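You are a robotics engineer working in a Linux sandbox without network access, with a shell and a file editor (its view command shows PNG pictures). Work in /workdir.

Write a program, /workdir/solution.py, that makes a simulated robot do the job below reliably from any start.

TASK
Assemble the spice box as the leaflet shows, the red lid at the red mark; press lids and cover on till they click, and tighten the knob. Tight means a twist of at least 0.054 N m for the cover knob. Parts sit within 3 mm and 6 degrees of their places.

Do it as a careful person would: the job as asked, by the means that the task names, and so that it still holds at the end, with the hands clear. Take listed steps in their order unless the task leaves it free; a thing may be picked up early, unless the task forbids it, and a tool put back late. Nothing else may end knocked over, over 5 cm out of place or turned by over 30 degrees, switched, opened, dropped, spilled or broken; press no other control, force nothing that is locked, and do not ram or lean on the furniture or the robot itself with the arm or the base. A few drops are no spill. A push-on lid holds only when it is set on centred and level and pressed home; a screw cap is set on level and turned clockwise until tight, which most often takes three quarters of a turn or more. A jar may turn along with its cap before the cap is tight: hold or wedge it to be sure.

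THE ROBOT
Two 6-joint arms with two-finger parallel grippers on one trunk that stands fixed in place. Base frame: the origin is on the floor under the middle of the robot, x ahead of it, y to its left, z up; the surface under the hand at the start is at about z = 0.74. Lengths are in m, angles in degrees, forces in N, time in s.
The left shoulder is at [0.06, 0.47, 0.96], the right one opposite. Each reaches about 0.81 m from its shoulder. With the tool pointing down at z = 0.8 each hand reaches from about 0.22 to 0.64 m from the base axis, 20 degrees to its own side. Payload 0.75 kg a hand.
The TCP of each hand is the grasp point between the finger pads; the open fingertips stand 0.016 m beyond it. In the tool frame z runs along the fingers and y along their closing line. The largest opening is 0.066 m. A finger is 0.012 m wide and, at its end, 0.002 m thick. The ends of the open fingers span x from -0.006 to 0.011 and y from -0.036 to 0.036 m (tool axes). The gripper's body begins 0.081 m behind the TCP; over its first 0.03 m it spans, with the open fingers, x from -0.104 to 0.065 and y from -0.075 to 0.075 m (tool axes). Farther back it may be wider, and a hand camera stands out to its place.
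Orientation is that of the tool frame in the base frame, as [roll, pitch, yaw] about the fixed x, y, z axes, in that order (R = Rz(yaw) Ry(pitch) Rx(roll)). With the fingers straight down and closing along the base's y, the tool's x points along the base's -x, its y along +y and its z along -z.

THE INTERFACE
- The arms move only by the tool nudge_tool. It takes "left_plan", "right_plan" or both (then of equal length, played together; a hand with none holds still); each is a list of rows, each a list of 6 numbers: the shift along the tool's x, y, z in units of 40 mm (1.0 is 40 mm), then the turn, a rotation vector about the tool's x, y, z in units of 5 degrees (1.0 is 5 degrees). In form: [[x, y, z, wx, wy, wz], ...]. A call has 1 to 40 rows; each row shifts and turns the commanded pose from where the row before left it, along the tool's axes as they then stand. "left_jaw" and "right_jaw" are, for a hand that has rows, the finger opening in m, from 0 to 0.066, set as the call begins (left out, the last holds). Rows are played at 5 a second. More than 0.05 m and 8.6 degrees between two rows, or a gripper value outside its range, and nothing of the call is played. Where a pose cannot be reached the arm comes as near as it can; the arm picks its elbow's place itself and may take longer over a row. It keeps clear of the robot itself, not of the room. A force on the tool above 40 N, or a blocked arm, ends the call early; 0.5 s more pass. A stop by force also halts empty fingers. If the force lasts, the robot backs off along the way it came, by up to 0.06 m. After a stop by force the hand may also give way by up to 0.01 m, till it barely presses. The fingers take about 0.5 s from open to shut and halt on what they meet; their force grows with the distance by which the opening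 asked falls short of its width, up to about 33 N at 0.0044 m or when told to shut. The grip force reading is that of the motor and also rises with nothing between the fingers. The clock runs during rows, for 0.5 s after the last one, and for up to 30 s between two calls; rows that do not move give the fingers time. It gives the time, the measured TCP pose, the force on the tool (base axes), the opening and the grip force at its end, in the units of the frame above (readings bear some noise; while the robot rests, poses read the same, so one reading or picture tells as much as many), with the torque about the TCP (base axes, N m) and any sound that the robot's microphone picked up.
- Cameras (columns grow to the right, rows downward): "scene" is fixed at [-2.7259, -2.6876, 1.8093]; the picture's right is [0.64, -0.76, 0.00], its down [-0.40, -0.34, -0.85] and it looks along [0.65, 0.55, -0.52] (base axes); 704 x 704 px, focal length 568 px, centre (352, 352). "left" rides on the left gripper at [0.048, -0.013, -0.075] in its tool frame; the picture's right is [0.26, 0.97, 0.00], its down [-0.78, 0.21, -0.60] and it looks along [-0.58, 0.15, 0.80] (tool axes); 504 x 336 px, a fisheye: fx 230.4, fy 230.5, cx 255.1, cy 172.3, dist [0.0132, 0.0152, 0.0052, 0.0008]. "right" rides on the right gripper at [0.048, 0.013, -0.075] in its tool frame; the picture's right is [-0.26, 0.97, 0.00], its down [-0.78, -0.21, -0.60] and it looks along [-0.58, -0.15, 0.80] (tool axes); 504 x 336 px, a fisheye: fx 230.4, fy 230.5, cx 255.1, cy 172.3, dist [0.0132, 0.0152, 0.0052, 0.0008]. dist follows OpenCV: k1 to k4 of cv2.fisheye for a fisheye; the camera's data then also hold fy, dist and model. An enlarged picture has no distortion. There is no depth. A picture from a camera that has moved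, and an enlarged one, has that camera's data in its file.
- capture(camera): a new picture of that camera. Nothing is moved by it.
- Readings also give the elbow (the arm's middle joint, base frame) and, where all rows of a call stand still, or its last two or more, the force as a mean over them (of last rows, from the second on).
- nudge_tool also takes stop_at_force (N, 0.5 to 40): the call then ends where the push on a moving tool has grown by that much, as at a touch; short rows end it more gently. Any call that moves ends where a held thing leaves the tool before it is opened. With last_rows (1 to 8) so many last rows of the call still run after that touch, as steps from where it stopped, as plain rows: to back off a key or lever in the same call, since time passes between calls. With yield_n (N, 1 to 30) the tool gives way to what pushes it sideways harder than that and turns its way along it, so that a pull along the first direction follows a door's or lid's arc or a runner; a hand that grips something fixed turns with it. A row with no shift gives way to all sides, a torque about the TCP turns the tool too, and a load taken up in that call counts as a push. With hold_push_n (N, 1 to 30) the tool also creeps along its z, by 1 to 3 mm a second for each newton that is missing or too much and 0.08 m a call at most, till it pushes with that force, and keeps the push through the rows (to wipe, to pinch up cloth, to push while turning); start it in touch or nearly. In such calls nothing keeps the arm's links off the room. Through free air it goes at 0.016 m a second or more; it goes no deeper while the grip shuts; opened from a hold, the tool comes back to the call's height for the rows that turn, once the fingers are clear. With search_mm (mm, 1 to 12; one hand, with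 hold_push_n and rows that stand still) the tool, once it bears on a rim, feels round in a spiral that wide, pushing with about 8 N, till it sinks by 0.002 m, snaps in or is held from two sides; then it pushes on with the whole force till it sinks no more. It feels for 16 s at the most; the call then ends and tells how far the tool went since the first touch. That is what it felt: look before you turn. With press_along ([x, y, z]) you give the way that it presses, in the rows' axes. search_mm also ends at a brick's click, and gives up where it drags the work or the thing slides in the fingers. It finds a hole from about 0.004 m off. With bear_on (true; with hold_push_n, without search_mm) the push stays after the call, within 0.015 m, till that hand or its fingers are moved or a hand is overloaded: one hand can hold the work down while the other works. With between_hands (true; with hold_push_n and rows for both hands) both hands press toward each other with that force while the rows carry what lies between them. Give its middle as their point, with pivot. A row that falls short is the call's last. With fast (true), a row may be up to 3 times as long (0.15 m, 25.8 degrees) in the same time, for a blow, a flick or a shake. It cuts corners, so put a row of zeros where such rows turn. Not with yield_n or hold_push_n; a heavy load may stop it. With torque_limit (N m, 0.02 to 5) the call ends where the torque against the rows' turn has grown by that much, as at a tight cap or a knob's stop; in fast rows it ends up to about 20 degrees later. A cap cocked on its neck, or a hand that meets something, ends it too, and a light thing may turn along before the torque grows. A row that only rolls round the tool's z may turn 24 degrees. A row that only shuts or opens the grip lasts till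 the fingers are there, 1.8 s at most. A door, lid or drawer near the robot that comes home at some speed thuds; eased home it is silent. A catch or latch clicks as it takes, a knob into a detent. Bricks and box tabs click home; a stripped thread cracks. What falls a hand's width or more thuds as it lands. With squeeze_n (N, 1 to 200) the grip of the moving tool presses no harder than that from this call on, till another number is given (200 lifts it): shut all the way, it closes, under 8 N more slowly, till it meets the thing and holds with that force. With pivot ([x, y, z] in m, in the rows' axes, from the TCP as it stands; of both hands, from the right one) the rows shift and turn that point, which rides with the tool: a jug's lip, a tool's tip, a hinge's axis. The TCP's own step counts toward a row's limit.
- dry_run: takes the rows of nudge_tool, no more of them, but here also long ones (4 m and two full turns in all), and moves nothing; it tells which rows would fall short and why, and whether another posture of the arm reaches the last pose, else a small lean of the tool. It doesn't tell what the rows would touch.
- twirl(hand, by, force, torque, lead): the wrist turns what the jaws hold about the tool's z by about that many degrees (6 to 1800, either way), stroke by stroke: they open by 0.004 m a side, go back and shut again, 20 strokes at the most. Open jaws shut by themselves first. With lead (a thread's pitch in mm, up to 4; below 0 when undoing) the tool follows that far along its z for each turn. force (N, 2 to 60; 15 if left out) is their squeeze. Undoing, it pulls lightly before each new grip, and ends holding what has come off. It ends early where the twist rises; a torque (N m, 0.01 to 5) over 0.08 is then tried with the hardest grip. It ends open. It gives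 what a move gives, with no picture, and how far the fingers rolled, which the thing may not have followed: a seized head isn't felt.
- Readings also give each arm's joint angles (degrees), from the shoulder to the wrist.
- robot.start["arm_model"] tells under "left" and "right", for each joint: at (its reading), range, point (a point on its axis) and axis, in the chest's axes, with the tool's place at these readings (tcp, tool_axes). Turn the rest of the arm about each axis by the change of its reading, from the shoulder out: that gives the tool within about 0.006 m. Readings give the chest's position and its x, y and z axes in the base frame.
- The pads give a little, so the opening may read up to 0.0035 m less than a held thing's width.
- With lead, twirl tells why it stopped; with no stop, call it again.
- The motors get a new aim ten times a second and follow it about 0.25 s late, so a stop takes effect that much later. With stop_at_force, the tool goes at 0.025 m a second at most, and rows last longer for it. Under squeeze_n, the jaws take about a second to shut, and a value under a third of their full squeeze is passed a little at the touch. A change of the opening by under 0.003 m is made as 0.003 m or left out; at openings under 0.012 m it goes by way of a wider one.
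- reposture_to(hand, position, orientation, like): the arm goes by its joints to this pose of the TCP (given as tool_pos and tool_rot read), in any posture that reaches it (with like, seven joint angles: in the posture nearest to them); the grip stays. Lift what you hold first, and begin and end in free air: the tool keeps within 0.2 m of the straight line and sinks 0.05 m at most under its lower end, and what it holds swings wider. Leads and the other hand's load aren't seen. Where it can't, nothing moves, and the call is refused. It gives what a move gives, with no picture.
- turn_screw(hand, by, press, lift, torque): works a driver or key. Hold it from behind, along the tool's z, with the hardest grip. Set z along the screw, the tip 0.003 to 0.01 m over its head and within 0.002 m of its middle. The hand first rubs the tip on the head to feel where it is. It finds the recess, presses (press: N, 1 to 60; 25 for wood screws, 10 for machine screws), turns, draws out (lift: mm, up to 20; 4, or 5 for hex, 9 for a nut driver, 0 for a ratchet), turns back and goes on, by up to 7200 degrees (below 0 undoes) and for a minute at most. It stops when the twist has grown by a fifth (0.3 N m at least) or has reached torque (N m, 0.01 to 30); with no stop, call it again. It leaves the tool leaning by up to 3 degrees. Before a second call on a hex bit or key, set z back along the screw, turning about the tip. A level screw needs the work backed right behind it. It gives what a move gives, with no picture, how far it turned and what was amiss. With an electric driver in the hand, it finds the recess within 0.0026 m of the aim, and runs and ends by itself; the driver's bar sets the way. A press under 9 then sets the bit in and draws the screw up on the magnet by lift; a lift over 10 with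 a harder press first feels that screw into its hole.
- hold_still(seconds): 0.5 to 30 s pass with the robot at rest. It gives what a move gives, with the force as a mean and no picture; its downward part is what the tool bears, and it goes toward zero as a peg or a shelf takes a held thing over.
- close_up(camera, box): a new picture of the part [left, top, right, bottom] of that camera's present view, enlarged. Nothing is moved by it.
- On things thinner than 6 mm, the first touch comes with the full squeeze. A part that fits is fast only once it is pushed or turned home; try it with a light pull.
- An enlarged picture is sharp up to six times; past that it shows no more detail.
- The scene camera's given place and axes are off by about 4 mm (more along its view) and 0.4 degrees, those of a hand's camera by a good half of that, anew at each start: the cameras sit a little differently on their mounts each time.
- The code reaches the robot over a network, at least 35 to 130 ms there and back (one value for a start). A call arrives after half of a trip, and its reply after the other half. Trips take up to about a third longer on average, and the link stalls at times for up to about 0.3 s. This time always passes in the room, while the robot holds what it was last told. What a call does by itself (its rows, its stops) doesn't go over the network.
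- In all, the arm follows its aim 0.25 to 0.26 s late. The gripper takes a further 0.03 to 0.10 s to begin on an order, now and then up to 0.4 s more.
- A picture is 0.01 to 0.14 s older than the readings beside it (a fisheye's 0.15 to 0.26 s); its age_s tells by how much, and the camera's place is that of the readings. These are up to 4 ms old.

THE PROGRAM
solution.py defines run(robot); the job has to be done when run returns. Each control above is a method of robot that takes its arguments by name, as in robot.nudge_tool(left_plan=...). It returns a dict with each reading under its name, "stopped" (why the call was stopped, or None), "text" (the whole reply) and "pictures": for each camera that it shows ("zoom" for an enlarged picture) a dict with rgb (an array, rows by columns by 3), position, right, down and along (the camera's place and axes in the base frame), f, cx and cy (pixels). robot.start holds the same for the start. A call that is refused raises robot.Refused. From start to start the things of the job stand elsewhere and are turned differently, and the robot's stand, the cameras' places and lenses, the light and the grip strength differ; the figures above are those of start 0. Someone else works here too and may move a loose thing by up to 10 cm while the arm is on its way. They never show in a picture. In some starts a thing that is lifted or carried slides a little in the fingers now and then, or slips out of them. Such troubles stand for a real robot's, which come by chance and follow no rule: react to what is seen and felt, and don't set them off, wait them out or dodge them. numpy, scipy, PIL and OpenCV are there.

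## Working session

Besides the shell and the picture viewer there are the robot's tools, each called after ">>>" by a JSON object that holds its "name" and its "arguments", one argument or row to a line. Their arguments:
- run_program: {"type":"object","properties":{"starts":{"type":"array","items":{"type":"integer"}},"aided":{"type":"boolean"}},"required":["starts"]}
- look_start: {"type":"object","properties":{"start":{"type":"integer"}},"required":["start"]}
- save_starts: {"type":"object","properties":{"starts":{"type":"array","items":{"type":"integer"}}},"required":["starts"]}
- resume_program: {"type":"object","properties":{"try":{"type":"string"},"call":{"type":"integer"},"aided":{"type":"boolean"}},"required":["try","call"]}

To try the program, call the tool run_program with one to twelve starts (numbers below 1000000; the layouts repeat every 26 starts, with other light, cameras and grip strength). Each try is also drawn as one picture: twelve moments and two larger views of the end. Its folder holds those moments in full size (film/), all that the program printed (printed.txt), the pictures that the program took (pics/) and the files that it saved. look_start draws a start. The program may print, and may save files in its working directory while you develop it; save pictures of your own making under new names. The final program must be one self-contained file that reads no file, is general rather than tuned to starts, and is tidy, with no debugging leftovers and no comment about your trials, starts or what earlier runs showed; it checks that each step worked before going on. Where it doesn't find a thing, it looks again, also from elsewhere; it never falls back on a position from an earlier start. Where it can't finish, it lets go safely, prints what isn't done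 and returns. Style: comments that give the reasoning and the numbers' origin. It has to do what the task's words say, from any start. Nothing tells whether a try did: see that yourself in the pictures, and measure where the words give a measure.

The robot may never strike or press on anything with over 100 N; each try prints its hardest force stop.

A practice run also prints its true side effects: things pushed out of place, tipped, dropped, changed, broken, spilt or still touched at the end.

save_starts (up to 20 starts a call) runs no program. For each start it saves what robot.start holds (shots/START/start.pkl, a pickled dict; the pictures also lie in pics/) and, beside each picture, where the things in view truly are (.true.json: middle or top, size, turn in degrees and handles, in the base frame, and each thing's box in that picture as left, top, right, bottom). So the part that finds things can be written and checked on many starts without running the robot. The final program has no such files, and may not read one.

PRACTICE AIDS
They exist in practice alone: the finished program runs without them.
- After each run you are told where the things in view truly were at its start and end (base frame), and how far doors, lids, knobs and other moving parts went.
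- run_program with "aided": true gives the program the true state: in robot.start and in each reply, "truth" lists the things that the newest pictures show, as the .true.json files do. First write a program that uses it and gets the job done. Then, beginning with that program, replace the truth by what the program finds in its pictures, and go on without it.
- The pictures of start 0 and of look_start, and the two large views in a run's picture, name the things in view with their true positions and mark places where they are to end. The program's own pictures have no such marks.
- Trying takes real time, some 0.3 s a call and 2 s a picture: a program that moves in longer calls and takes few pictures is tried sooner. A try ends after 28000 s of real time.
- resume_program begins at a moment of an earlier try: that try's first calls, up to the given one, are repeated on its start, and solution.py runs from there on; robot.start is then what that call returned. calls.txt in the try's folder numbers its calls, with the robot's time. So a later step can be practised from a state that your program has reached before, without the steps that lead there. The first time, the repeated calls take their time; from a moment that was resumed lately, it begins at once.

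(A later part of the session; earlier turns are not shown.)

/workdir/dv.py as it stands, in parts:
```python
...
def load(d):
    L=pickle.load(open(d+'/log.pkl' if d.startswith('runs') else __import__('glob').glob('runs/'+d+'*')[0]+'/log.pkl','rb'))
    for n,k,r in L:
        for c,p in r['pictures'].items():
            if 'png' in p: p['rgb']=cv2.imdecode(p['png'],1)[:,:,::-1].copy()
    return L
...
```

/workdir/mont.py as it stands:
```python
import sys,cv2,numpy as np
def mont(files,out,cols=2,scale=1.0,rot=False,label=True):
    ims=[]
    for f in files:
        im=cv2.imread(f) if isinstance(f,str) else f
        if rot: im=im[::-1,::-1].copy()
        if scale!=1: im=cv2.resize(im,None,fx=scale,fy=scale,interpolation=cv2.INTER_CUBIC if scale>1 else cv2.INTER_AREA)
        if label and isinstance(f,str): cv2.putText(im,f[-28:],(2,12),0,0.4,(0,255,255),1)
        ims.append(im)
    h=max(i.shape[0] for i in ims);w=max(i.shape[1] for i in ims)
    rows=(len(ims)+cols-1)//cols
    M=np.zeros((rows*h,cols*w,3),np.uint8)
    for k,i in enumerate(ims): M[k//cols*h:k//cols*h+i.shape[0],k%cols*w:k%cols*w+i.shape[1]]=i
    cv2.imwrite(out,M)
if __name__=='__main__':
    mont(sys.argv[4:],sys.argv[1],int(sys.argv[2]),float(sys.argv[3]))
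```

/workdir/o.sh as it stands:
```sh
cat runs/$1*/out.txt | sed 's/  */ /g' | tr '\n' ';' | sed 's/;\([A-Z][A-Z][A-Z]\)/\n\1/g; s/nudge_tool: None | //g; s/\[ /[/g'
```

```bash
cd /workdir && sh o.sh 017
```

```text
right mount [-2.38 1.53 1.95] 0.8809523809523809;left mount [1.51 -2.14 0.38] 0.9523809523809523
KNOB 0; pick err [-7.06 2.54 -3.40]; gripped 0.0283 33.4
CUP [0.24 0.27 0.74] tilt 0; pick err [-1.84 0.40 0.16]; gripped 0.0467 32.9; rel [4.56 3.32 54.99]; rel [0.45 -1.08 18.45]; rel [0.22 -1.19 19.53]; rel [-0.27 0.19 18.57]; now rel [-0.39 0.14 4.61]
CUP [0.24 0.17 0.74] tilt 0; pick err [0.24 -0.83 1.13]; gripped 0.0471 33.3; rel [-2.15 1.35 51.59]; rel [2.77 -4.42 21.69]; rel [0.15 -0.19 17.82]; now rel [0.13 -0.38 4.59]
CUP [0.33 0.28 0.74] tilt 0; pick err [-0.24 -0.26 -0.46]; gripped 0.0462 33.1; rel [3.04 -2.02 55.35]; rel [-0.10 0.29 18.59]; now rel [-0.83 0.24 4.76]
CUP [0.33 0.17 0.74] tilt 0; pick err [0.67 -1.69 1.81]; gripped 0.0476 32.7; rel [-3.96 -0.45 56.60]; rel [1.08 1.03 20.13]; rel [1.24 0.05 19.10]; rel [0.87 0.72 20.22]; rel [0.61 -0.92 19.59]; now rel [-0.61 0.19 4.91]
CUP [0.45 0.30 0.74] tilt 8; pick err [-0.41 -1.22 1.27]; gripped 0.0476 32.5; rel [2.77 -6.91 58.63]; rel [4.43 2.14 15.71]; rel [1.21 0.66 19.87]; rel [1.16 -0.86 16.74]; rel [0.81 0.09 17.91]; now rel [-0.55 -0.34 6.09]
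CUP [0.48 0.22 0.74] tilt 9; pick err [-3.59 -1.18 -1.03]; gripped 0.0467 33.1; rel [-5.63 2.97 53.01]; rel [3.25 0.04 21.30]; rel [1.11 -0.91 22.10]; rel [1.52 -0.35 18.85]; rel [-0.22 -0.68 19.41]; now rel [-0.50 -0.25 5.57]
CUP [0.56 0.36 0.74] tilt 17; pick err [-0.40 -2.02 -0.88]; gripped 0.0476 33.1; rel [4.75 -7.44 56.47]; rel [0.15 4.39 15.86]; rel [0.93 1.54 18.99]; rel [-1.19 0.09 19.63]; rel [-3.39 4.63 14.99]; now rel [-0.36 0.15 7.71]
LID white [0.57 0.28 0.74] left tilt 0; pick err [-0.60 -1.70 1.70]; gripped 0.0136 33.5; rel [-5.81 -0.89 82.51]; rel [-0.24 1.58 49.87]; rel [0.28 1.79 52.73]; rel [1.41 0.76 53.57]; rel [2.08 -0.05 54.79];push 8 err [-0.12 -0.35 -0.09] F [1.74 -1.49 10.38]; #195 heard: snap;push 18 err [-0.32 -0.25 -0.99] F [0.28 0.73 16.41]
LID black [0.56 -0.01 0.74] right tilt 29; pick err [-2.13 -1.63 -0.18]; gripped 0.0129 33.3; rel [-2.81 -0.78 86.18]; rel [0.49 -2.32 48.71]; rel [1.67 0.14 51.00]; rel [1.57 1.80 54.57]; rel [1.26 -0.68 53.90];push 8 err [0.53 0.16 1.65] F [-2.04 -2.69 10.07]; #221 heard: snap;push 18 err [0.43 -0.04 0.45] F [-2.19 -3.23 17.23]
LID green [0.62 -0.29 0.74] right tilt 5; pick err [-4.61 4.67 -1.05]; gripped 0.0136 33.1; rel [-1.18 3.44 77.69]; rel [1.37 -1.77 52.59]; rel [0.10 0.35 53.68];push 8 err [-0.71 0.23 0.58] F [0.12 -1.22 10.35]; #242 heard: snap;push 18 err [-0.31 0.13 -0.52] F [0.62 -0.43 15.48]
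LID orange [0.57 -0.18 0.74] right tilt 7; pick err [-2.96 4.23 -0.92]; gripped 0.0136 33.3; rel [2.38 9.44 81.25]; rel [0.47 -4.22 52.33]; rel [0.73 -0.69 52.52]; rel [0.13 -1.60 52.89]; rel [0.81 0.78 52.53];push 8 err [0.31 0.31 0.03] F [1.85 2.33 12.74]; #267 heard: snap;push 18 err [0.01 0.01 -0.97] F [-0.23 -0.76 15.70]
LID blue [0.60 0.09 0.74] left tilt 23; pick err [-1.90 0.38 -0.43]; gripped 0.0136 33.0; rel [5.11 6.12 78.70]; rel [1.34 -0.57 52.65]; rel [0.40 -1.07 50.71]; rel [0.04 0.54 52.95];push 8 err [-0.90 0.25 0.76] F [-0.04 1.13 7.35]; #291 heard: snap;push 18 err [-0.80 0.25 -0.44] F [0.74 0.73 14.67]
LID yellow [0.56 0.16 0.74] left tilt 8; pick err [-2.07 -2.62 -1.62]; gripped 0.0136 33.0; rel [3.25 -0.97 78.56]; rel [2.19 0.82 51.80]; rel [1.54 -0.27 56.07]; rel [0.65 0.19 54.84];push 8 err [-0.36 -0.53 0.24] F [-0.48 1.76 10.59];push 18 err [-0.46 -0.73 -0.06] F [0.54 0.70 16.54]; #315 heard: snap;push 28 err [-0.26 -0.33 -1.26] F [3.52 -4.38 22.74]
LID red [0.59 -0.09 0.74] right tilt 22; pick err [0.29 -3.41 -1.28]; gripped 0.0136 33.3; rel [-6.27 -5.56 78.03]; rel [1.20 -1.18 51.65]; rel [1.40 1.66 55.23]; rel [-0.86 -0.27 51.08];push 8 err [-0.51 -0.06 -0.18] F [0.93 0.94 8.63];push 18 err [-0.61 -0.26 -0.48] F [0.47 -0.47 15.55]; #340 heard: snap;push 28 err [-0.21 -0.66 -1.28] F [1.68 2.61 19.20]
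MARK 348
COVER [0.39 -0.23 0.74] 6; pick err [-1.73 2.15 -0.54]; gripped 0.0251 32.9;
```

```bash
cd /workdir && ls runs | tail -3 && cat > t6.py <<'E'
from dv import *
from mont import mont
L=load('017')
ids=[i for i,(n,k,r) in enumerate(L) if r['pictures'] and (i>346 or 0<i<24)];print([(i,L[i][0][:3],L[i][1].get('camera')) for i in ids])
g=lambda i:list(L[i][2]['pictures'].values())[0]['rgb'][:,:,::-1]
left=[i for i in ids if L[i][1]['camera']=='left' and i>4]
right=[i for i in ids if L[i][1]['camera']=='right' and i>348]
mont([g(i) for i in left],'v/a.png',4,.78,True)
mont([g(i) for i in right],'v/b.png',3,1,True)
E
python3 t6.py
```

```text
015_start0
016_start0
017_start0
[(2, 'clo', 'right'), (4, 'clo', 'left'), (6, 'cap', 'right'), (8, 'clo', 'right'), (10, 'clo', 'right'), (14, 'clo', 'right'), (18, 'clo', 'left'), (20, 'clo', 'left'), (348, 'cap', 'right'), (349, 'clo', 'right'), (351, 'clo', 'right'), (353, 'clo', 'right'), (357, 'clo', 'right'), (359, 'cap', 'right'), (360, 'clo', 'right'), (363, 'clo', 'left'), (365, 'clo', 'left'), (366, 'clo', 'left'), (367, 'clo', 'left'), (368, 'clo', 'left')]
```

View /workdir/v/a.png

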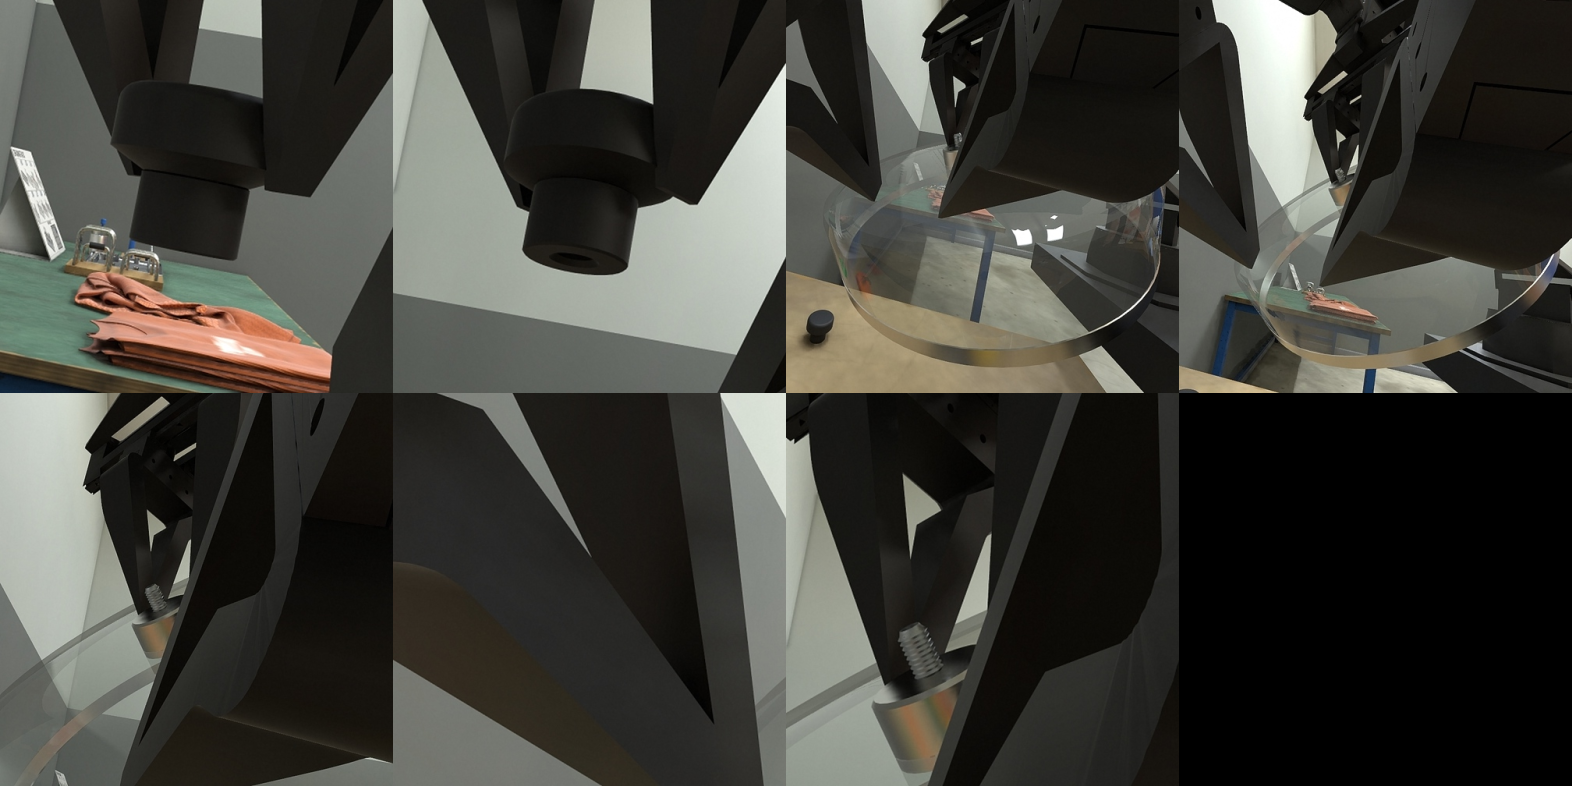

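View /workdir/v/b.png

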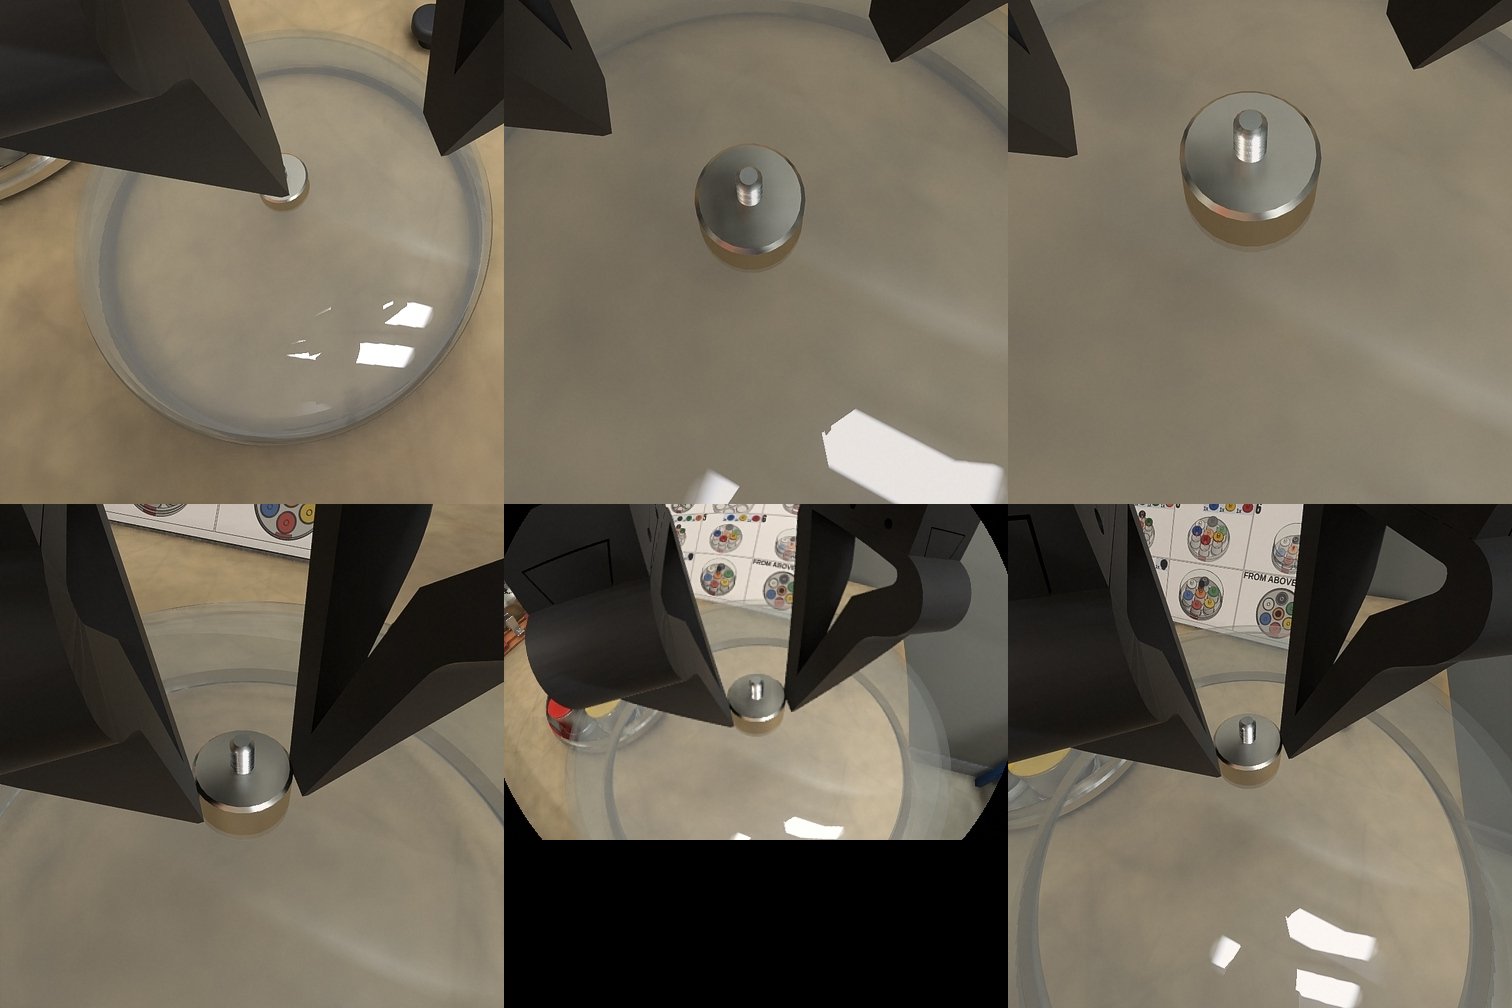

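```bash
cd /workdir && ls && wc -l *.py && cat vis0.py
```

```text
arm0.py
arm1.py
ba.py
base1.py
dv.py
e.py
e_cups.py
exp1.py
geo.pkl
geo2.pkl
kin.py
lib1.py
logw.py
mk.sh
mod1.py
mont.py
o.sh
pics
runs
shots
solution.py
start0
t1.py
t10.py
t11.py
t12.py
t2.py
t3.py
t4.py
t5.py
t6.py
t7.py
t8.py
t9.py
tomo.py
v
vis0.py
   96 arm0.py
  132 arm1.py
   26 ba.py
   44 base1.py
   26 dv.py
   18 e.py
   87 e_cups.py
   29 exp1.py
   30 kin.py
  105 lib1.py
   36 logw.py
    9 mod1.py
   16 mont.py
  491 solution.py
   18 t1.py
   16 t10.py
   24 t11.py
   14 t12.py
   10 t2.py
   28 t3.py
   10 t4.py
    9 t5.py
    9 t6.py
   36 t7.py
   45 t8.py
   22 t9.py
   23 tomo.py
  191 vis0.py
 1600 total
import numpy as np, cv2
from scipy.spatial.transform import Rotation as Rot
from scipy.ndimage import gaussian_filter1d

def unit(v): return v / (np.linalg.norm(v, axis=-1, keepdims=True) + 1e-12)
def rotvec(v): return Rot.from_rotvec(v).as_matrix()

class View:
    def __init__(s, pic):
        s.pic = pic; s.rgb = pic['rgb']
        s.R = Rot.from_matrix(np.array([pic['right'], pic['down'], pic['along']]).T).as_matrix()
        s.t = np.array(pic['position'], float)
        s.img = cv2.GaussianBlur(np.sqrt(s.rgb.astype(np.float32) + 6) * 16, (0, 0), 0.7)
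        s.h, s.w = s.rgb.shape[:2]
        s.mask = np.ones((s.h, s.w), bool)
    def project(s, X):
        p = s.pic
        if 'dist' in p:
            r = np.hypot(X[..., 0], X[..., 1]) + 1e-12; t = np.arctan2(r, X[..., 2]); k = p['dist']; t2 = t * t
            d = t * (1 + t2 * (k[0] + t2 * (k[1] + t2 * (k[2] + t2 * k[3])))) / r
        else: d = 1 / np.maximum(X[..., 2], 1e-4)
        return np.stack([p['cx'] - .5 + p['f'] * d * X[..., 0], p['cy'] - .5 + p.get('fy', p['f']) * d * X[..., 1]], -1)
    def sees(s, uv, m=2):
        i = np.round(uv).astype(int)
        ok = (i[..., 0] >= m) & (i[..., 0] < s.w - m) & (i[..., 1] >= m) & (i[..., 1] < s.h - m)
        return ok & s.mask[np.clip(i[..., 1], 0, s.h - 1), np.clip(i[..., 0], 0, s.w - 1)]
    def sample(s, uv, img=None):
        return cv2.remap(s.img if img is None else img, uv.astype(np.float32), None, cv2.INTER_LINEAR, borderMode=cv2.BORDER_REPLICATE)

def hidden(X, eye, prof):
    """X, eye in the solid's frame."""
    D = eye - X; D = unit(D); X = X + D * 0.0004
    far = np.linalg.norm(eye - X, axis=1)
    out = np.zeros(len(X), bool)
    a0 = D[:, 0] ** 2 + D[:, 1] ** 2; b0 = X[:, 0] * D[:, 0] + X[:, 1] * D[:, 1]; c0 = X[:, 0] ** 2 + X[:, 1] ** 2
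    near = np.nonzero(c0 - np.minimum(b0, 0) ** 2 / (a0 + 1e-12) < prof[:, 0].max() ** 2)[0]
    a0, b0, c0, z, dz, far = a0[near], b0[near], c0[near], X[near, 2], D[near, 2], far[near]
    hit = np.zeros(len(near), bool)
    for (r1, z1), (r2, z2) in zip(prof[:-1], prof[1:]):
        if abs(z2 - z1) < 1e-5:
            t = (z1 - z) / (dz + 1e-12); rr = a0 * t * t + 2 * b0 * t + c0
            hit |= (t > 0) & (t < far) & ((rr - r1 * r1) * (rr - r2 * r2) < 0)
        else:
            k = (r2 - r1) / (z2 - z1); e = r1 + k * (z - z1); f = k * dz
            a = a0 - f * f + 1e-12; b = b0 - e * f; disc = b * b - a * (c0 - e * e); rt = np.sqrt(np.maximum(disc, 0))
            for t in ((-b - rt) / a, (-b + rt) / a):
                zz = z + t * dz
                hit |= (disc > 1e-8) & (t > 0) & (t < far) & ((zz - z1) * (zz - z2) < 0)
    out[near] = hit
    return out

def outline(prof, eye, step):
    P, T, I = [], [], []
    for k, (r, z) in enumerate(prof):
        if r > 0:
            n = max(12, int(2 * np.pi * r / step)); a = (np.arange(n) + .37 * k) * 2 * np.pi / n
            P.append(np.c_[r * np.cos(a), r * np.sin(a), np.full(n, z)]); T.append(np.c_[-np.sin(a), np.cos(a), np.zeros(n)]); I.append(np.full(n, k))
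    d = np.hypot(*eye[:2]); b = np.arctan2(eye[1], eye[0])
    for k, ((r1, z1), (r2, z2)) in enumerate(zip(prof[:-1], prof[1:])):
        if abs(r1 - r2) < 3e-4 and z2 - z1 > 0.004 and d > 1.05 * r1:
            n = max(2, int((z2 - z1) / step)); z = z1 + (np.arange(n) + .5) / n * (z2 - z1)
            for a in (b - np.arccos(r1 / d), b + np.arccos(r1 / d)):
                P.append(np.c_[np.full(n, r1 * np.cos(a)), np.full(n, r1 * np.sin(a)), z]); T.append(np.tile([0, 0, 1.], (n, 1))); I.append(np.full(n, 100 + k))
    return np.vstack(P), np.vstack(T), np.concatenate(I)

def edges(view, model, R, t, others=(), px=5):
    """model: list of (profile, offset); R,t: model to camera."""
    eye = -R.T @ t
    P, T, I = [], [], []
    for j, (prof, off) in enumerate(model):
        p, tt, i = outline(prof, eye - off, px * np.linalg.norm(eye - off) / view.pic['f'])
        P.append(p + off); T.append(tt); I.append(i + 1000 * j)
    P, T, I = np.vstack(P), np.vstack(T), np.concatenate(I)
    X = P @ R.T + t
    ok = view.sees(view.project(X)) & (X[:, 2] > 0.01)
    P, T, I, X = P[ok], T[ok], I[ok], X[ok]
    for m, Rm, tm in [(model, R, t), *others]:
        for prof, off in m:
            ok = ~hidden((X - tm) @ Rm - off, -Rm.T @ tm - off, prof)
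            P, T, I, X = P[ok], T[ok], I[ok], X[ok]
    return P, T, I

def profiles(view, X, T, reach, e0=3.0):
    uv = view.project(X); tan = unit(view.project(X + 1e-4 * T) - uv); nor = np.c_[-tan[:, 1], tan[:, 0]]
    s = np.arange(-int(2 * reach) - 2, int(2 * reach) + 3) * 0.5
    at = uv[:, None] + s[None, :, None] * nor[:, None]
    v = sum(view.sample(at + k * tan[:, None]) for k in (-1.5, 0, 1.5)) / 3
    g = np.sqrt(((v[:, 2:] - v[:, :-2]) ** 2).mean(-1)); s = s[1:-1]
    peak = np.zeros_like(g); l, c, r = g[:, :-2], g[:, 1:-1], g[:, 2:]
    ok = (c > l) & (c >= r) & view.sees(at[:, 2:-2], 0)
    i, j = np.nonzero(ok); d = 0.5 * (l[i, j] - r[i, j]) / (l[i, j] - 2 * c[i, j] + r[i, j] - 1e-9)
    w = c[i, j] ** 2 / (c[i, j] ** 2 + e0 ** 2)
    np.add.at(peak, (i, j + 1), w * (1 - abs(d))); np.add.at(peak, (i, j + 1 + np.sign(d).astype(int)), w * abs(d))
    return uv, nor, s, peak

def jac(view, X, nor, c):
    uv = view.project(X)
    G = np.stack([((view.project(X + 1e-5 * e) - uv) * nor).sum(1) / 1e-5 for e in np.eye(3)], 1)
    return np.c_[G, np.cross(X - c, G)]

def solve(J, s, peak, mu, C, sig0, starts, rng, neff=150., fine=0.7):
    """maximise sum log(eps + edge nearness) + prior; x: correction."""
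    N = len(J); k = min(1., neff / N); Ci = np.linalg.inv(C)
    x = np.vstack([np.zeros(len(mu)), mu + rng.standard_normal((starts - 1, len(mu))) @ np.linalg.cholesky(C).T])
    sig = max(sig0, fine); rows = np.arange(N)[None]
    while True:
        ker = lambda a: gaussian_filter1d(a, 2 * sig, axis=1, mode='constant') * (2 * sig * 2.507)
        A = ker(peak); M = ker(peak * s) / (A + 1e-6); eps = 0.15 + 0.5 * A.mean(1, keepdims=True)
        W = A / (A + eps); L = np.log1p(A / eps)
        for it in range(5):
            d = x @ J.T; u = np.clip((d - s[0]) * 2, 0, len(s) - 1.001); i = u.astype(int); f = u - i
            look = lambda Z: Z[rows, i] * (1 - f) + Z[rows, i + 1] * f
            w = look(W) * k / sig ** 2
            H = np.einsum('kn,ni,nj->kij', w, J, J, optimize=True) + Ci
            x = x + 1.5 * np.linalg.solve(H, ((w * (look(M) - d)) @ J + (mu - x) @ Ci)[..., None])[..., 0]
        score = k * look(L).sum(1) - 0.5 * np.einsum('ki,ij,kj->k', x - mu, Ci, x - mu)
        o = np.argsort(-score)
        if sig <= fine: b = o[0]; return x[b], np.linalg.inv(H[b]), look(np.minimum(A, 1))[b], score[b]
        x = x[o[:max(4, len(o) // 2)]]; sig = max(fine, sig / 1.6)

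def fit(view, model, R, t, C, others=(), pivot=np.zeros(3), starts=24, px=5, rounds=3):
    rng = np.random.default_rng(0); R0, c0 = R, R @ pivot + t; c = c0.copy()
    for rd in range(rounds):
        P, T, I = edges(view, model, R, c - R @ pivot, others, px)
        if len(P) < 20: return R, c - R @ pivot, 0., C
        X = (P - pivot) @ R.T + c; T = T @ R.T
        uv = view.project(X); tan = unit(view.project(X + 1e-4 * T) - uv)
        J = jac(view, X, np.c_[-tan[:, 1], tan[:, 0]], c)
        spread = np.sqrt(np.mean(np.einsum('ni,ij,nj->n', J, C, J)))
        mu = np.r_[c0 - c, Rot.from_matrix(R0 @ R.T).as_rotvec()]
        if rd == 0:
            uv, nor, s, peak = profiles(view, X, T, min(70, 4 + 3 * spread))
            x, Cp, hit, sc = solve(J, s, peak, mu, C, max(1.2, spread / 3), starts, rng)
        else:
            uv, nor, s, peak = profiles(view, X, T, 8)
            x, Cp, hit, sc = solve(J, s, peak, mu, C, 1.5 if rd == 1 else .7, 1, rng)
        c = c + x[:3]; R = rotvec(x[3:]) @ R
    return R, c - R @ pivot, hit.mean(), Cp

def mm(*p): return np.array(p, float) / 1000
def cov(Rc, pos, ang):
    """diagonal in the base frame; Rc: camera to base."""
    B = np.kron(np.eye(2), Rc.T)
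    return B @ np.diag(np.r_[np.broadcast_to(pos, 3) / 1000, np.radians(np.broadcast_to(ang, 3))] ** 2) @ B.T
def overlay(view, items, s=2):
    im = cv2.resize(view.rgb[:, :, ::-1], None, fx=s, fy=s, interpolation=cv2.INTER_CUBIC)
    for k, (m, R, t) in enumerate(items):
        P, T, I = edges(view, m, R, t, [x for j, x in enumerate(items) if j != k], 6)
        for u in view.project(P @ R.T + t):
            cv2.circle(im, (int(((u[0] + .5) * s - .5) * 16), int(((u[1] + .5) * s - .5) * 16)), 9, [(0, 255, 0), (255, 0, 255), (0, 255, 255)][k % 3], -1, cv2.LINE_AA, 4)
    return im

FINGER = mm((-1.4, 0, 16.4), (8.2, 0, 16.4), (-1.4, 2.5, 16.4), (8.2, 2.5, 16.4), (-23, 4, -45), (-23, 22, -45), (33, 4, -42), (33, 25, -42),
            (35, 4, -58), (35, 27, -58), (-28, 4, -72), (-28, 30, -72), (24, 4, -72), (24, 30, -72))
TIP_EDGES = mm(((10.6, 7.9, 5), (8.2, 2.4, 16.5)), ((8.2, 0, 16.5), (-1.4, 0, 16.3)), ((-1.4, 0, 16.3), (-11, 2.7, -10)))
def mask_fingers(view, R, t, width, slack=0.002):
    """R, t: camera in tool frame."""
    hull = np.zeros((view.h, view.w), np.uint8)
    i, j = np.triu_indices(len(FINGER), 1); f = np.linspace(0, 1, 7)[:, None, None]
    P = (FINGER[i] * f + FINGER[j] * (1 - f)).reshape(-1, 3)
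    for side in (-1, 1):
        X = ((P + [0, width / 2, 0]) * [1, side, 1] - t) @ R
        uv = view.project(X[X[:, 2] > 0.008])
        cv2.fillConvexPoly(hull, cv2.convexHull(np.round(uv).astype(np.int32)), 1)
    disc = lambda r: cv2.getStructuringElement(cv2.MORPH_ELLIPSE, (2 * int(r) + 1,) * 2)
    hull = cv2.dilate(hull, disc(1 + slack / 0.09 * view.pic['f']))
    grey = cv2.GaussianBlur(view.rgb, (0, 0), 1)
    dark = (grey.max(-1) < 85) & (np.ptp(grey, axis=-1) < 25)
    view.fingers = cv2.morphologyEx((dark & (hull > 0)).astype(np.uint8), cv2.MORPH_CLOSE, disc(3))
    view.mask = cv2.dilate(view.fingers, disc(3)) == 0
    if 'dist' in view.pic:
        v, u = np.mgrid[:view.h, :view.w]
        view.mask &= np.hypot(u - view.pic['cx'], v - view.pic['cy']) < 1.08 * view.pic['f']

def mount_shift(view, R, t, width):
    f = np.linspace(.12, .88, 14)[:, None]
    P = np.vstack([a + f * (b - a) for a, b in TIP_EDGES]); T = np.repeat(unit(TIP_EDGES[:, 1] - TIP_EDGES[:, 0]), len(f), 0)
    P = np.vstack([(P + [0, width / 2, 0]) * [1, s, 1] for s in (-1, 1)]); T = np.vstack([T * [1, -1, 1], -T])
    shift = np.zeros(3); k = view.pic['f'] / 230
    for reach in (18, 8, 3, 2):
        X = (P - t - shift) @ R; uv = view.project(X); tan = unit(view.project(X + 1e-4 * T @ R) - uv); nor = np.c_[tan[:, 1], -tan[:, 0]]
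        s = np.arange(-reach * k, reach * k, .25); at = uv[:, None] + s[None, :, None] * nor[:, None]
        g = view.sample(at).mean(-1) ** 2 / 256
        step = (g[:, 6:] - g[:, :-6]) / (g[:, :-6] + 25); d = s[3:-3][step.argmax(1)]
        if reach < 4: d = s[3:-3][(g[:, 6:] - g[:, :-6]).argmax(1)]
        good = (step.max(1) > 0.15) & view.sees(uv); J = -jac(view, X, nor, X)[:, :3] @ R.T; w = good * 1.; x = np.zeros(3)
        for scale in (8, 4, 2, 1, .5, .5):
            x = np.linalg.solve((J.T * w) @ J + np.eye(3) / 0.003 ** 2, (J.T * w) @ d - shift / 0.003 ** 2)
            w = good / (1 + ((J @ x - d) / scale / k) ** 2) ** 2
        shift = shift + x
    return shift, np.mean(good & (abs(J @ x - d) < 0.7 * k))
```

```bash
cd /workdir && cat arm1.py mod1.py
```

```text
UP = np.array([0., 0., 1.]); O = np.zeros(3); TABLE = 0.74
DOWN = np.diag([-1., 1., -1.])
JOINTS = [0, 1, 3, 4, 5, 6]
PLAY = np.radians([0.27, 0.68, 0.38, 0.15, 0.24, 0.25])
STIFF = np.array([200., 350., 350., 60., 100., 60.])
def yawed(a): return rotvec([0, 0, a])
def angle_of(R): return Rot.from_matrix(R).as_rotvec()
def swing(a, b):
    n = np.cross(a, b); return rotvec(unit(n) * np.arctan2(np.linalg.norm(n), a @ b))
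norm = np.linalg.norm

class Arm:
    def __init__(s, robot, name):
        s.robot, s.name = robot, name
        m = robot.start['arm_model'][name]; chest = np.array(robot.start['chest position'])
        s.q0 = np.radians(m['at'])[JOINTS]; s.points = np.array(m['point'])[JOINTS] + chest
        s.axes = unit(np.array(m['axis'])[JOINTS]); s.tcp0 = np.array(m['tcp']) + chest
        s.R0 = Rot.from_matrix(np.array(m['tool_axes']).T).as_matrix()
        s.shoulder = s.points[1]
        s.read(robot.start); s.resync()
        s.wide = View(robot.start['pictures'][name]); s.shift = O; s.E = np.eye(3)
        s.cam_R, s.cam_t = s.R.T @ s.wide.R, s.R.T @ (s.wide.t - s.p)
    def fk(s, q):
        R = np.eye(3); t = np.zeros(3); A = []; P = []
        for axis, point, Ri in zip(s.axes, s.points, rotvec(s.axes * (q - s.q0)[:, None])):
            A.append(R @ axis); P.append(R @ point + t)
            t = t + R @ (point - Ri @ point); R = R @ Ri
        p = R @ s.tcp0 + t; A = np.array(A)
        return p, R @ s.R0, np.vstack([np.cross(A, p - np.array(P)).T, A.T])
    def ik(s, p, R, q):
        for _ in range(25):
            pp, RR, J = s.fk(q); e = np.r_[p - pp, angle_of(R @ RR.T)]
            if abs(e).max() < 1e-5: return q
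            d = np.linalg.solve(J.T @ J + 1e-6 * np.eye(6), J.T @ e); q = q + d / max(1, abs(d).max() / 0.3)
        raise ValueError('out of reach %s' % p)
    def read(s, r):
        s.reply = r; n = s.name
        s.p = np.array(r[n + '_tool_pos']); s.R = Rot.from_euler('xyz', r[n + '_tool_rot'], degrees=True).as_matrix()
        s.q = s.ik(s.p, s.R, np.radians(r[n + '_joint angles'])[JOINTS])
        s.width = r[n + '_gripper_width']; s.force = np.array(r.get(n + '_mean force', r[n + '_force']))
    def sag(s, q):
        J = s.fk(q)[2]
        return np.radians([0, 2.25 * J[2, 1], 1.3 * J[2, 2], 0, 1.5 * J[2, 4], 0])
    def resync(s):
        s.bias = np.zeros(6); s.aim = s.q + s.sag(s.q)
    def ori(s, p, tilt, turn=0.):
        d = p - s.shoulder
        return yawed(np.arctan2(d[1], d[0]) + np.radians(turn)) @ rotvec([0, -np.radians(tilt), 0]) @ DOWN
    def send(s, aims, **k):
        p, R, _ = s.fk(s.aim); rows = []
        for a in aims:
            pn, Rn, _ = s.fk(a)
            rows.append([float(x) for x in np.r_[R.T @ (pn - p) / 0.04, np.degrees(angle_of(R.T @ Rn)) / 5]]); p, R = pn, Rn
        if 'jaw' in k: k[s.name + '_jaw'] = k.pop('jaw')
        r = s.robot.nudge_tool(**{s.name + '_plan': rows}, **k)
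        s.aim = aims[-1]; s.read(r)
        s.halted = bool(r['stopped']) or 'out of reach' in r['text']
        if s.halted: s.resync()
        return r
    def follow(s, qs, learn=True, **k):
        slack = np.clip(s.aim - s.q - s.sag(s.q) - s.bias, -PLAY, PLAY); last = s.q.copy(); turned = s.q.copy(); aims = []; ran = np.zeros(6)
        for q in qs:
            side = np.sign(q - last) * (abs(q - last) > np.radians(0.03))
            turned = np.where(side * ran < 0, last, turned); ran = np.where(side, side, ran)
            slack = np.where(side, side * PLAY, slack); last = np.where(side, q, last)
            aims.append(last + s.sag(q) + s.bias + slack)
        r = s.send(aims, **k)
        if learn and not s.halted:
            lag = s.aim - s.q - s.sag(s.q)
            s.bias = np.clip(np.where((s.q - turned) * ran > np.radians(0.1), lag - slack, s.bias), lag - PLAY, lag + PLAY)
        return r
    def path(s, poses, step):
        qs = []; p0, R0, q = s.p, s.R, s.q
        def polar(p, R):
            d = p - s.shoulder; a = np.arctan2(d[1], d[0]); return np.array([a, np.hypot(d[0], d[1]), p[2]]), yawed(-a) @ R
        for p1, R1 in poses:
            (c0, L0), (c1, L1) = polar(p0, R0), polar(p1, R1); turn = angle_of(L0.T @ L1)
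            n = int(max(1, np.ceil(norm(p1 - p0) / step), np.ceil(np.degrees(norm(angle_of(R0.T @ R1))) / 5)))
            for f in np.arange(1, n + 1) / n:
                a, D, z = c0 + f * (c1 - c0)
                q = s.ik(np.array([s.shoulder[0] + D * np.cos(a), s.shoulder[1] + D * np.sin(a), z]), yawed(a) @ L0 @ rotvec(f * turn), q); qs.append(q)
            p0, R0 = p1, R1
        return qs
    def move(s, *poses, step=0.025, **k):
        qs = s.path(poses, step)
        for i in range(0, len(qs), 38):
            r = s.follow(qs[i:i + 38] + qs[i:i + 38][-1:], **k)
            if s.halted: break
        return r
    def grip(s, width, **k):
        return s.send([s.aim] * 4, jaw=width, **k)
    def look(s, X=None, radius=0.05, box=None):
        if X is not None:
            c = (s.E.T @ (X - s.p)) @ s.R; c = (c - s.cam_t) @ s.cam_R
            half = int(np.clip(s.wide.pic['f'] * np.arctan(radius / norm(c)), 42, 150))
            u, v = np.clip(s.wide.project(c), half, [s.wide.w - half, s.wide.h - half]).astype(int).tolist()
            box = [u - half, v - half, u + half, v + half]
        r = s.robot.close_up(camera=s.name, box=box) if box else s.robot.capture(camera=s.name)
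        view = View(r['pictures']['zoom' if box else s.name])
        mask_fingers(view, s.cam_R, s.cam_t, s.width)
        return view
    def calibrate(s):
        view = View(s.robot.close_up(camera=s.name, box=[155, 50, 355, 250])['pictures']['zoom'])
        R, t = s.R.T @ view.R, s.R.T @ (view.t - s.p)
        shift, good = mount_shift(view, R, t, s.width)
        s.cam_R, s.cam_t = R, t + shift
        print(s.name, 'mount', shift * 1000, good)
    def camera(s):
        return s.E @ s.R @ s.cam_R, s.p + s.E @ s.R @ s.cam_t
    def goto(s, *poses, **k):
        return s.move(*[(p, s.E.T @ R) for p, R in poses], **k)
    def creep(s, p, R, tol=0.0007, tries=3):
        for i in range(tries):
            s.goto((p, R), step=0.008)
            if norm((p - s.p)[:2]) < tol and abs(p - s.p)[2] < 2 * tol: break
        print('   creep', i, (p - s.p) * 1000)
    def approach(s, p, R, run=0.016, gain=0.5, **k):
        R = s.E.T @ R; n = int(round(run / 0.004))
        qs = [s.ik(p + run * f * UP, R, s.q) for f in np.linspace(1, 0, n + 1)]
        s.way = np.where(qs[-1] < qs[0], -1., 1.); s.way[[0, 3, 5]] = 1
        aims = np.array([q + s.sag(q) + s.bias + s.way * PLAY for q in qs])
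        aims -= np.outer(np.clip(np.linspace(1, -1 / (n - 1), n + 1), 0, 1), s.way * np.radians([.3, 0, .2, .2, 0, .2]))
        back = aims[0] - s.way * (2 * PLAY + np.radians(0.1))
        m = int(np.ceil(norm(s.fk(back)[0] - s.fk(s.aim)[0]) / 0.02))
        r = s.send([s.aim + (back - s.aim) * (i + 1) / m for i in range(m)] + [back, *aims, aims[-1]], **k)
        if not s.halted: s.bias = s.bias + gain * (qs[-1] - s.q)
        return r
    def sink(s, p, R, push=0., step=0.003, rest=1, **k):
        R = s.E.T @ R; q1 = s.ik(p, R, s.q); a1 = q1 + s.sag(q1) + s.bias + s.way * PLAY - s.fk(q1)[2][2] * push / STIFF
        n = int(np.ceil(norm(s.fk(a1)[0] - s.fk(s.aim)[0]) / step + 1e-6))
        return s.send([s.aim + (a1 - s.aim) * (i + 1) / n for i in range(n)] + [a1] * rest, **k)

PITCH = 0.064; FLOOR = 0.004; RING_TOP = 0.015
TIN = mm((0,0),(101.5,0),(105.5,10),(105.5,20.8),(101.8,21.8),(101.8,32),(99.6,32),(99.6,3),(0,3))
RING = mm((27.6,3),(27.6,14.5),(26.6,15),(25.1,13),(25.1,3))
CUP = mm((0,0),(22.8,0),(24.3,1.5),(24.3,44.2),(23.5,45),(22.3,45),(22.3,4),(0,4))
LID = mm((0,0),(19.3,0),(21.3,2),(21.3,6),(25,6),(25,8),(24,9),(7.5,9),(7.5,20.5),(6,22),(0,22))
KNOB = mm((0,0),(9,0),(9,14),(15,14),(15,24),(13,26),(0,26))
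BOSS = mm((12,52),(12,64),(11,65),(2.9,65),(2.9,74),(2,75),(0,75))
SEATS = np.array([[PITCH * (k > 0) * np.cos((k - 1) * np.pi / 3), PITCH * (k > 0) * np.sin((k - 1) * np.pi / 3), 0] for k in range(7)])
```

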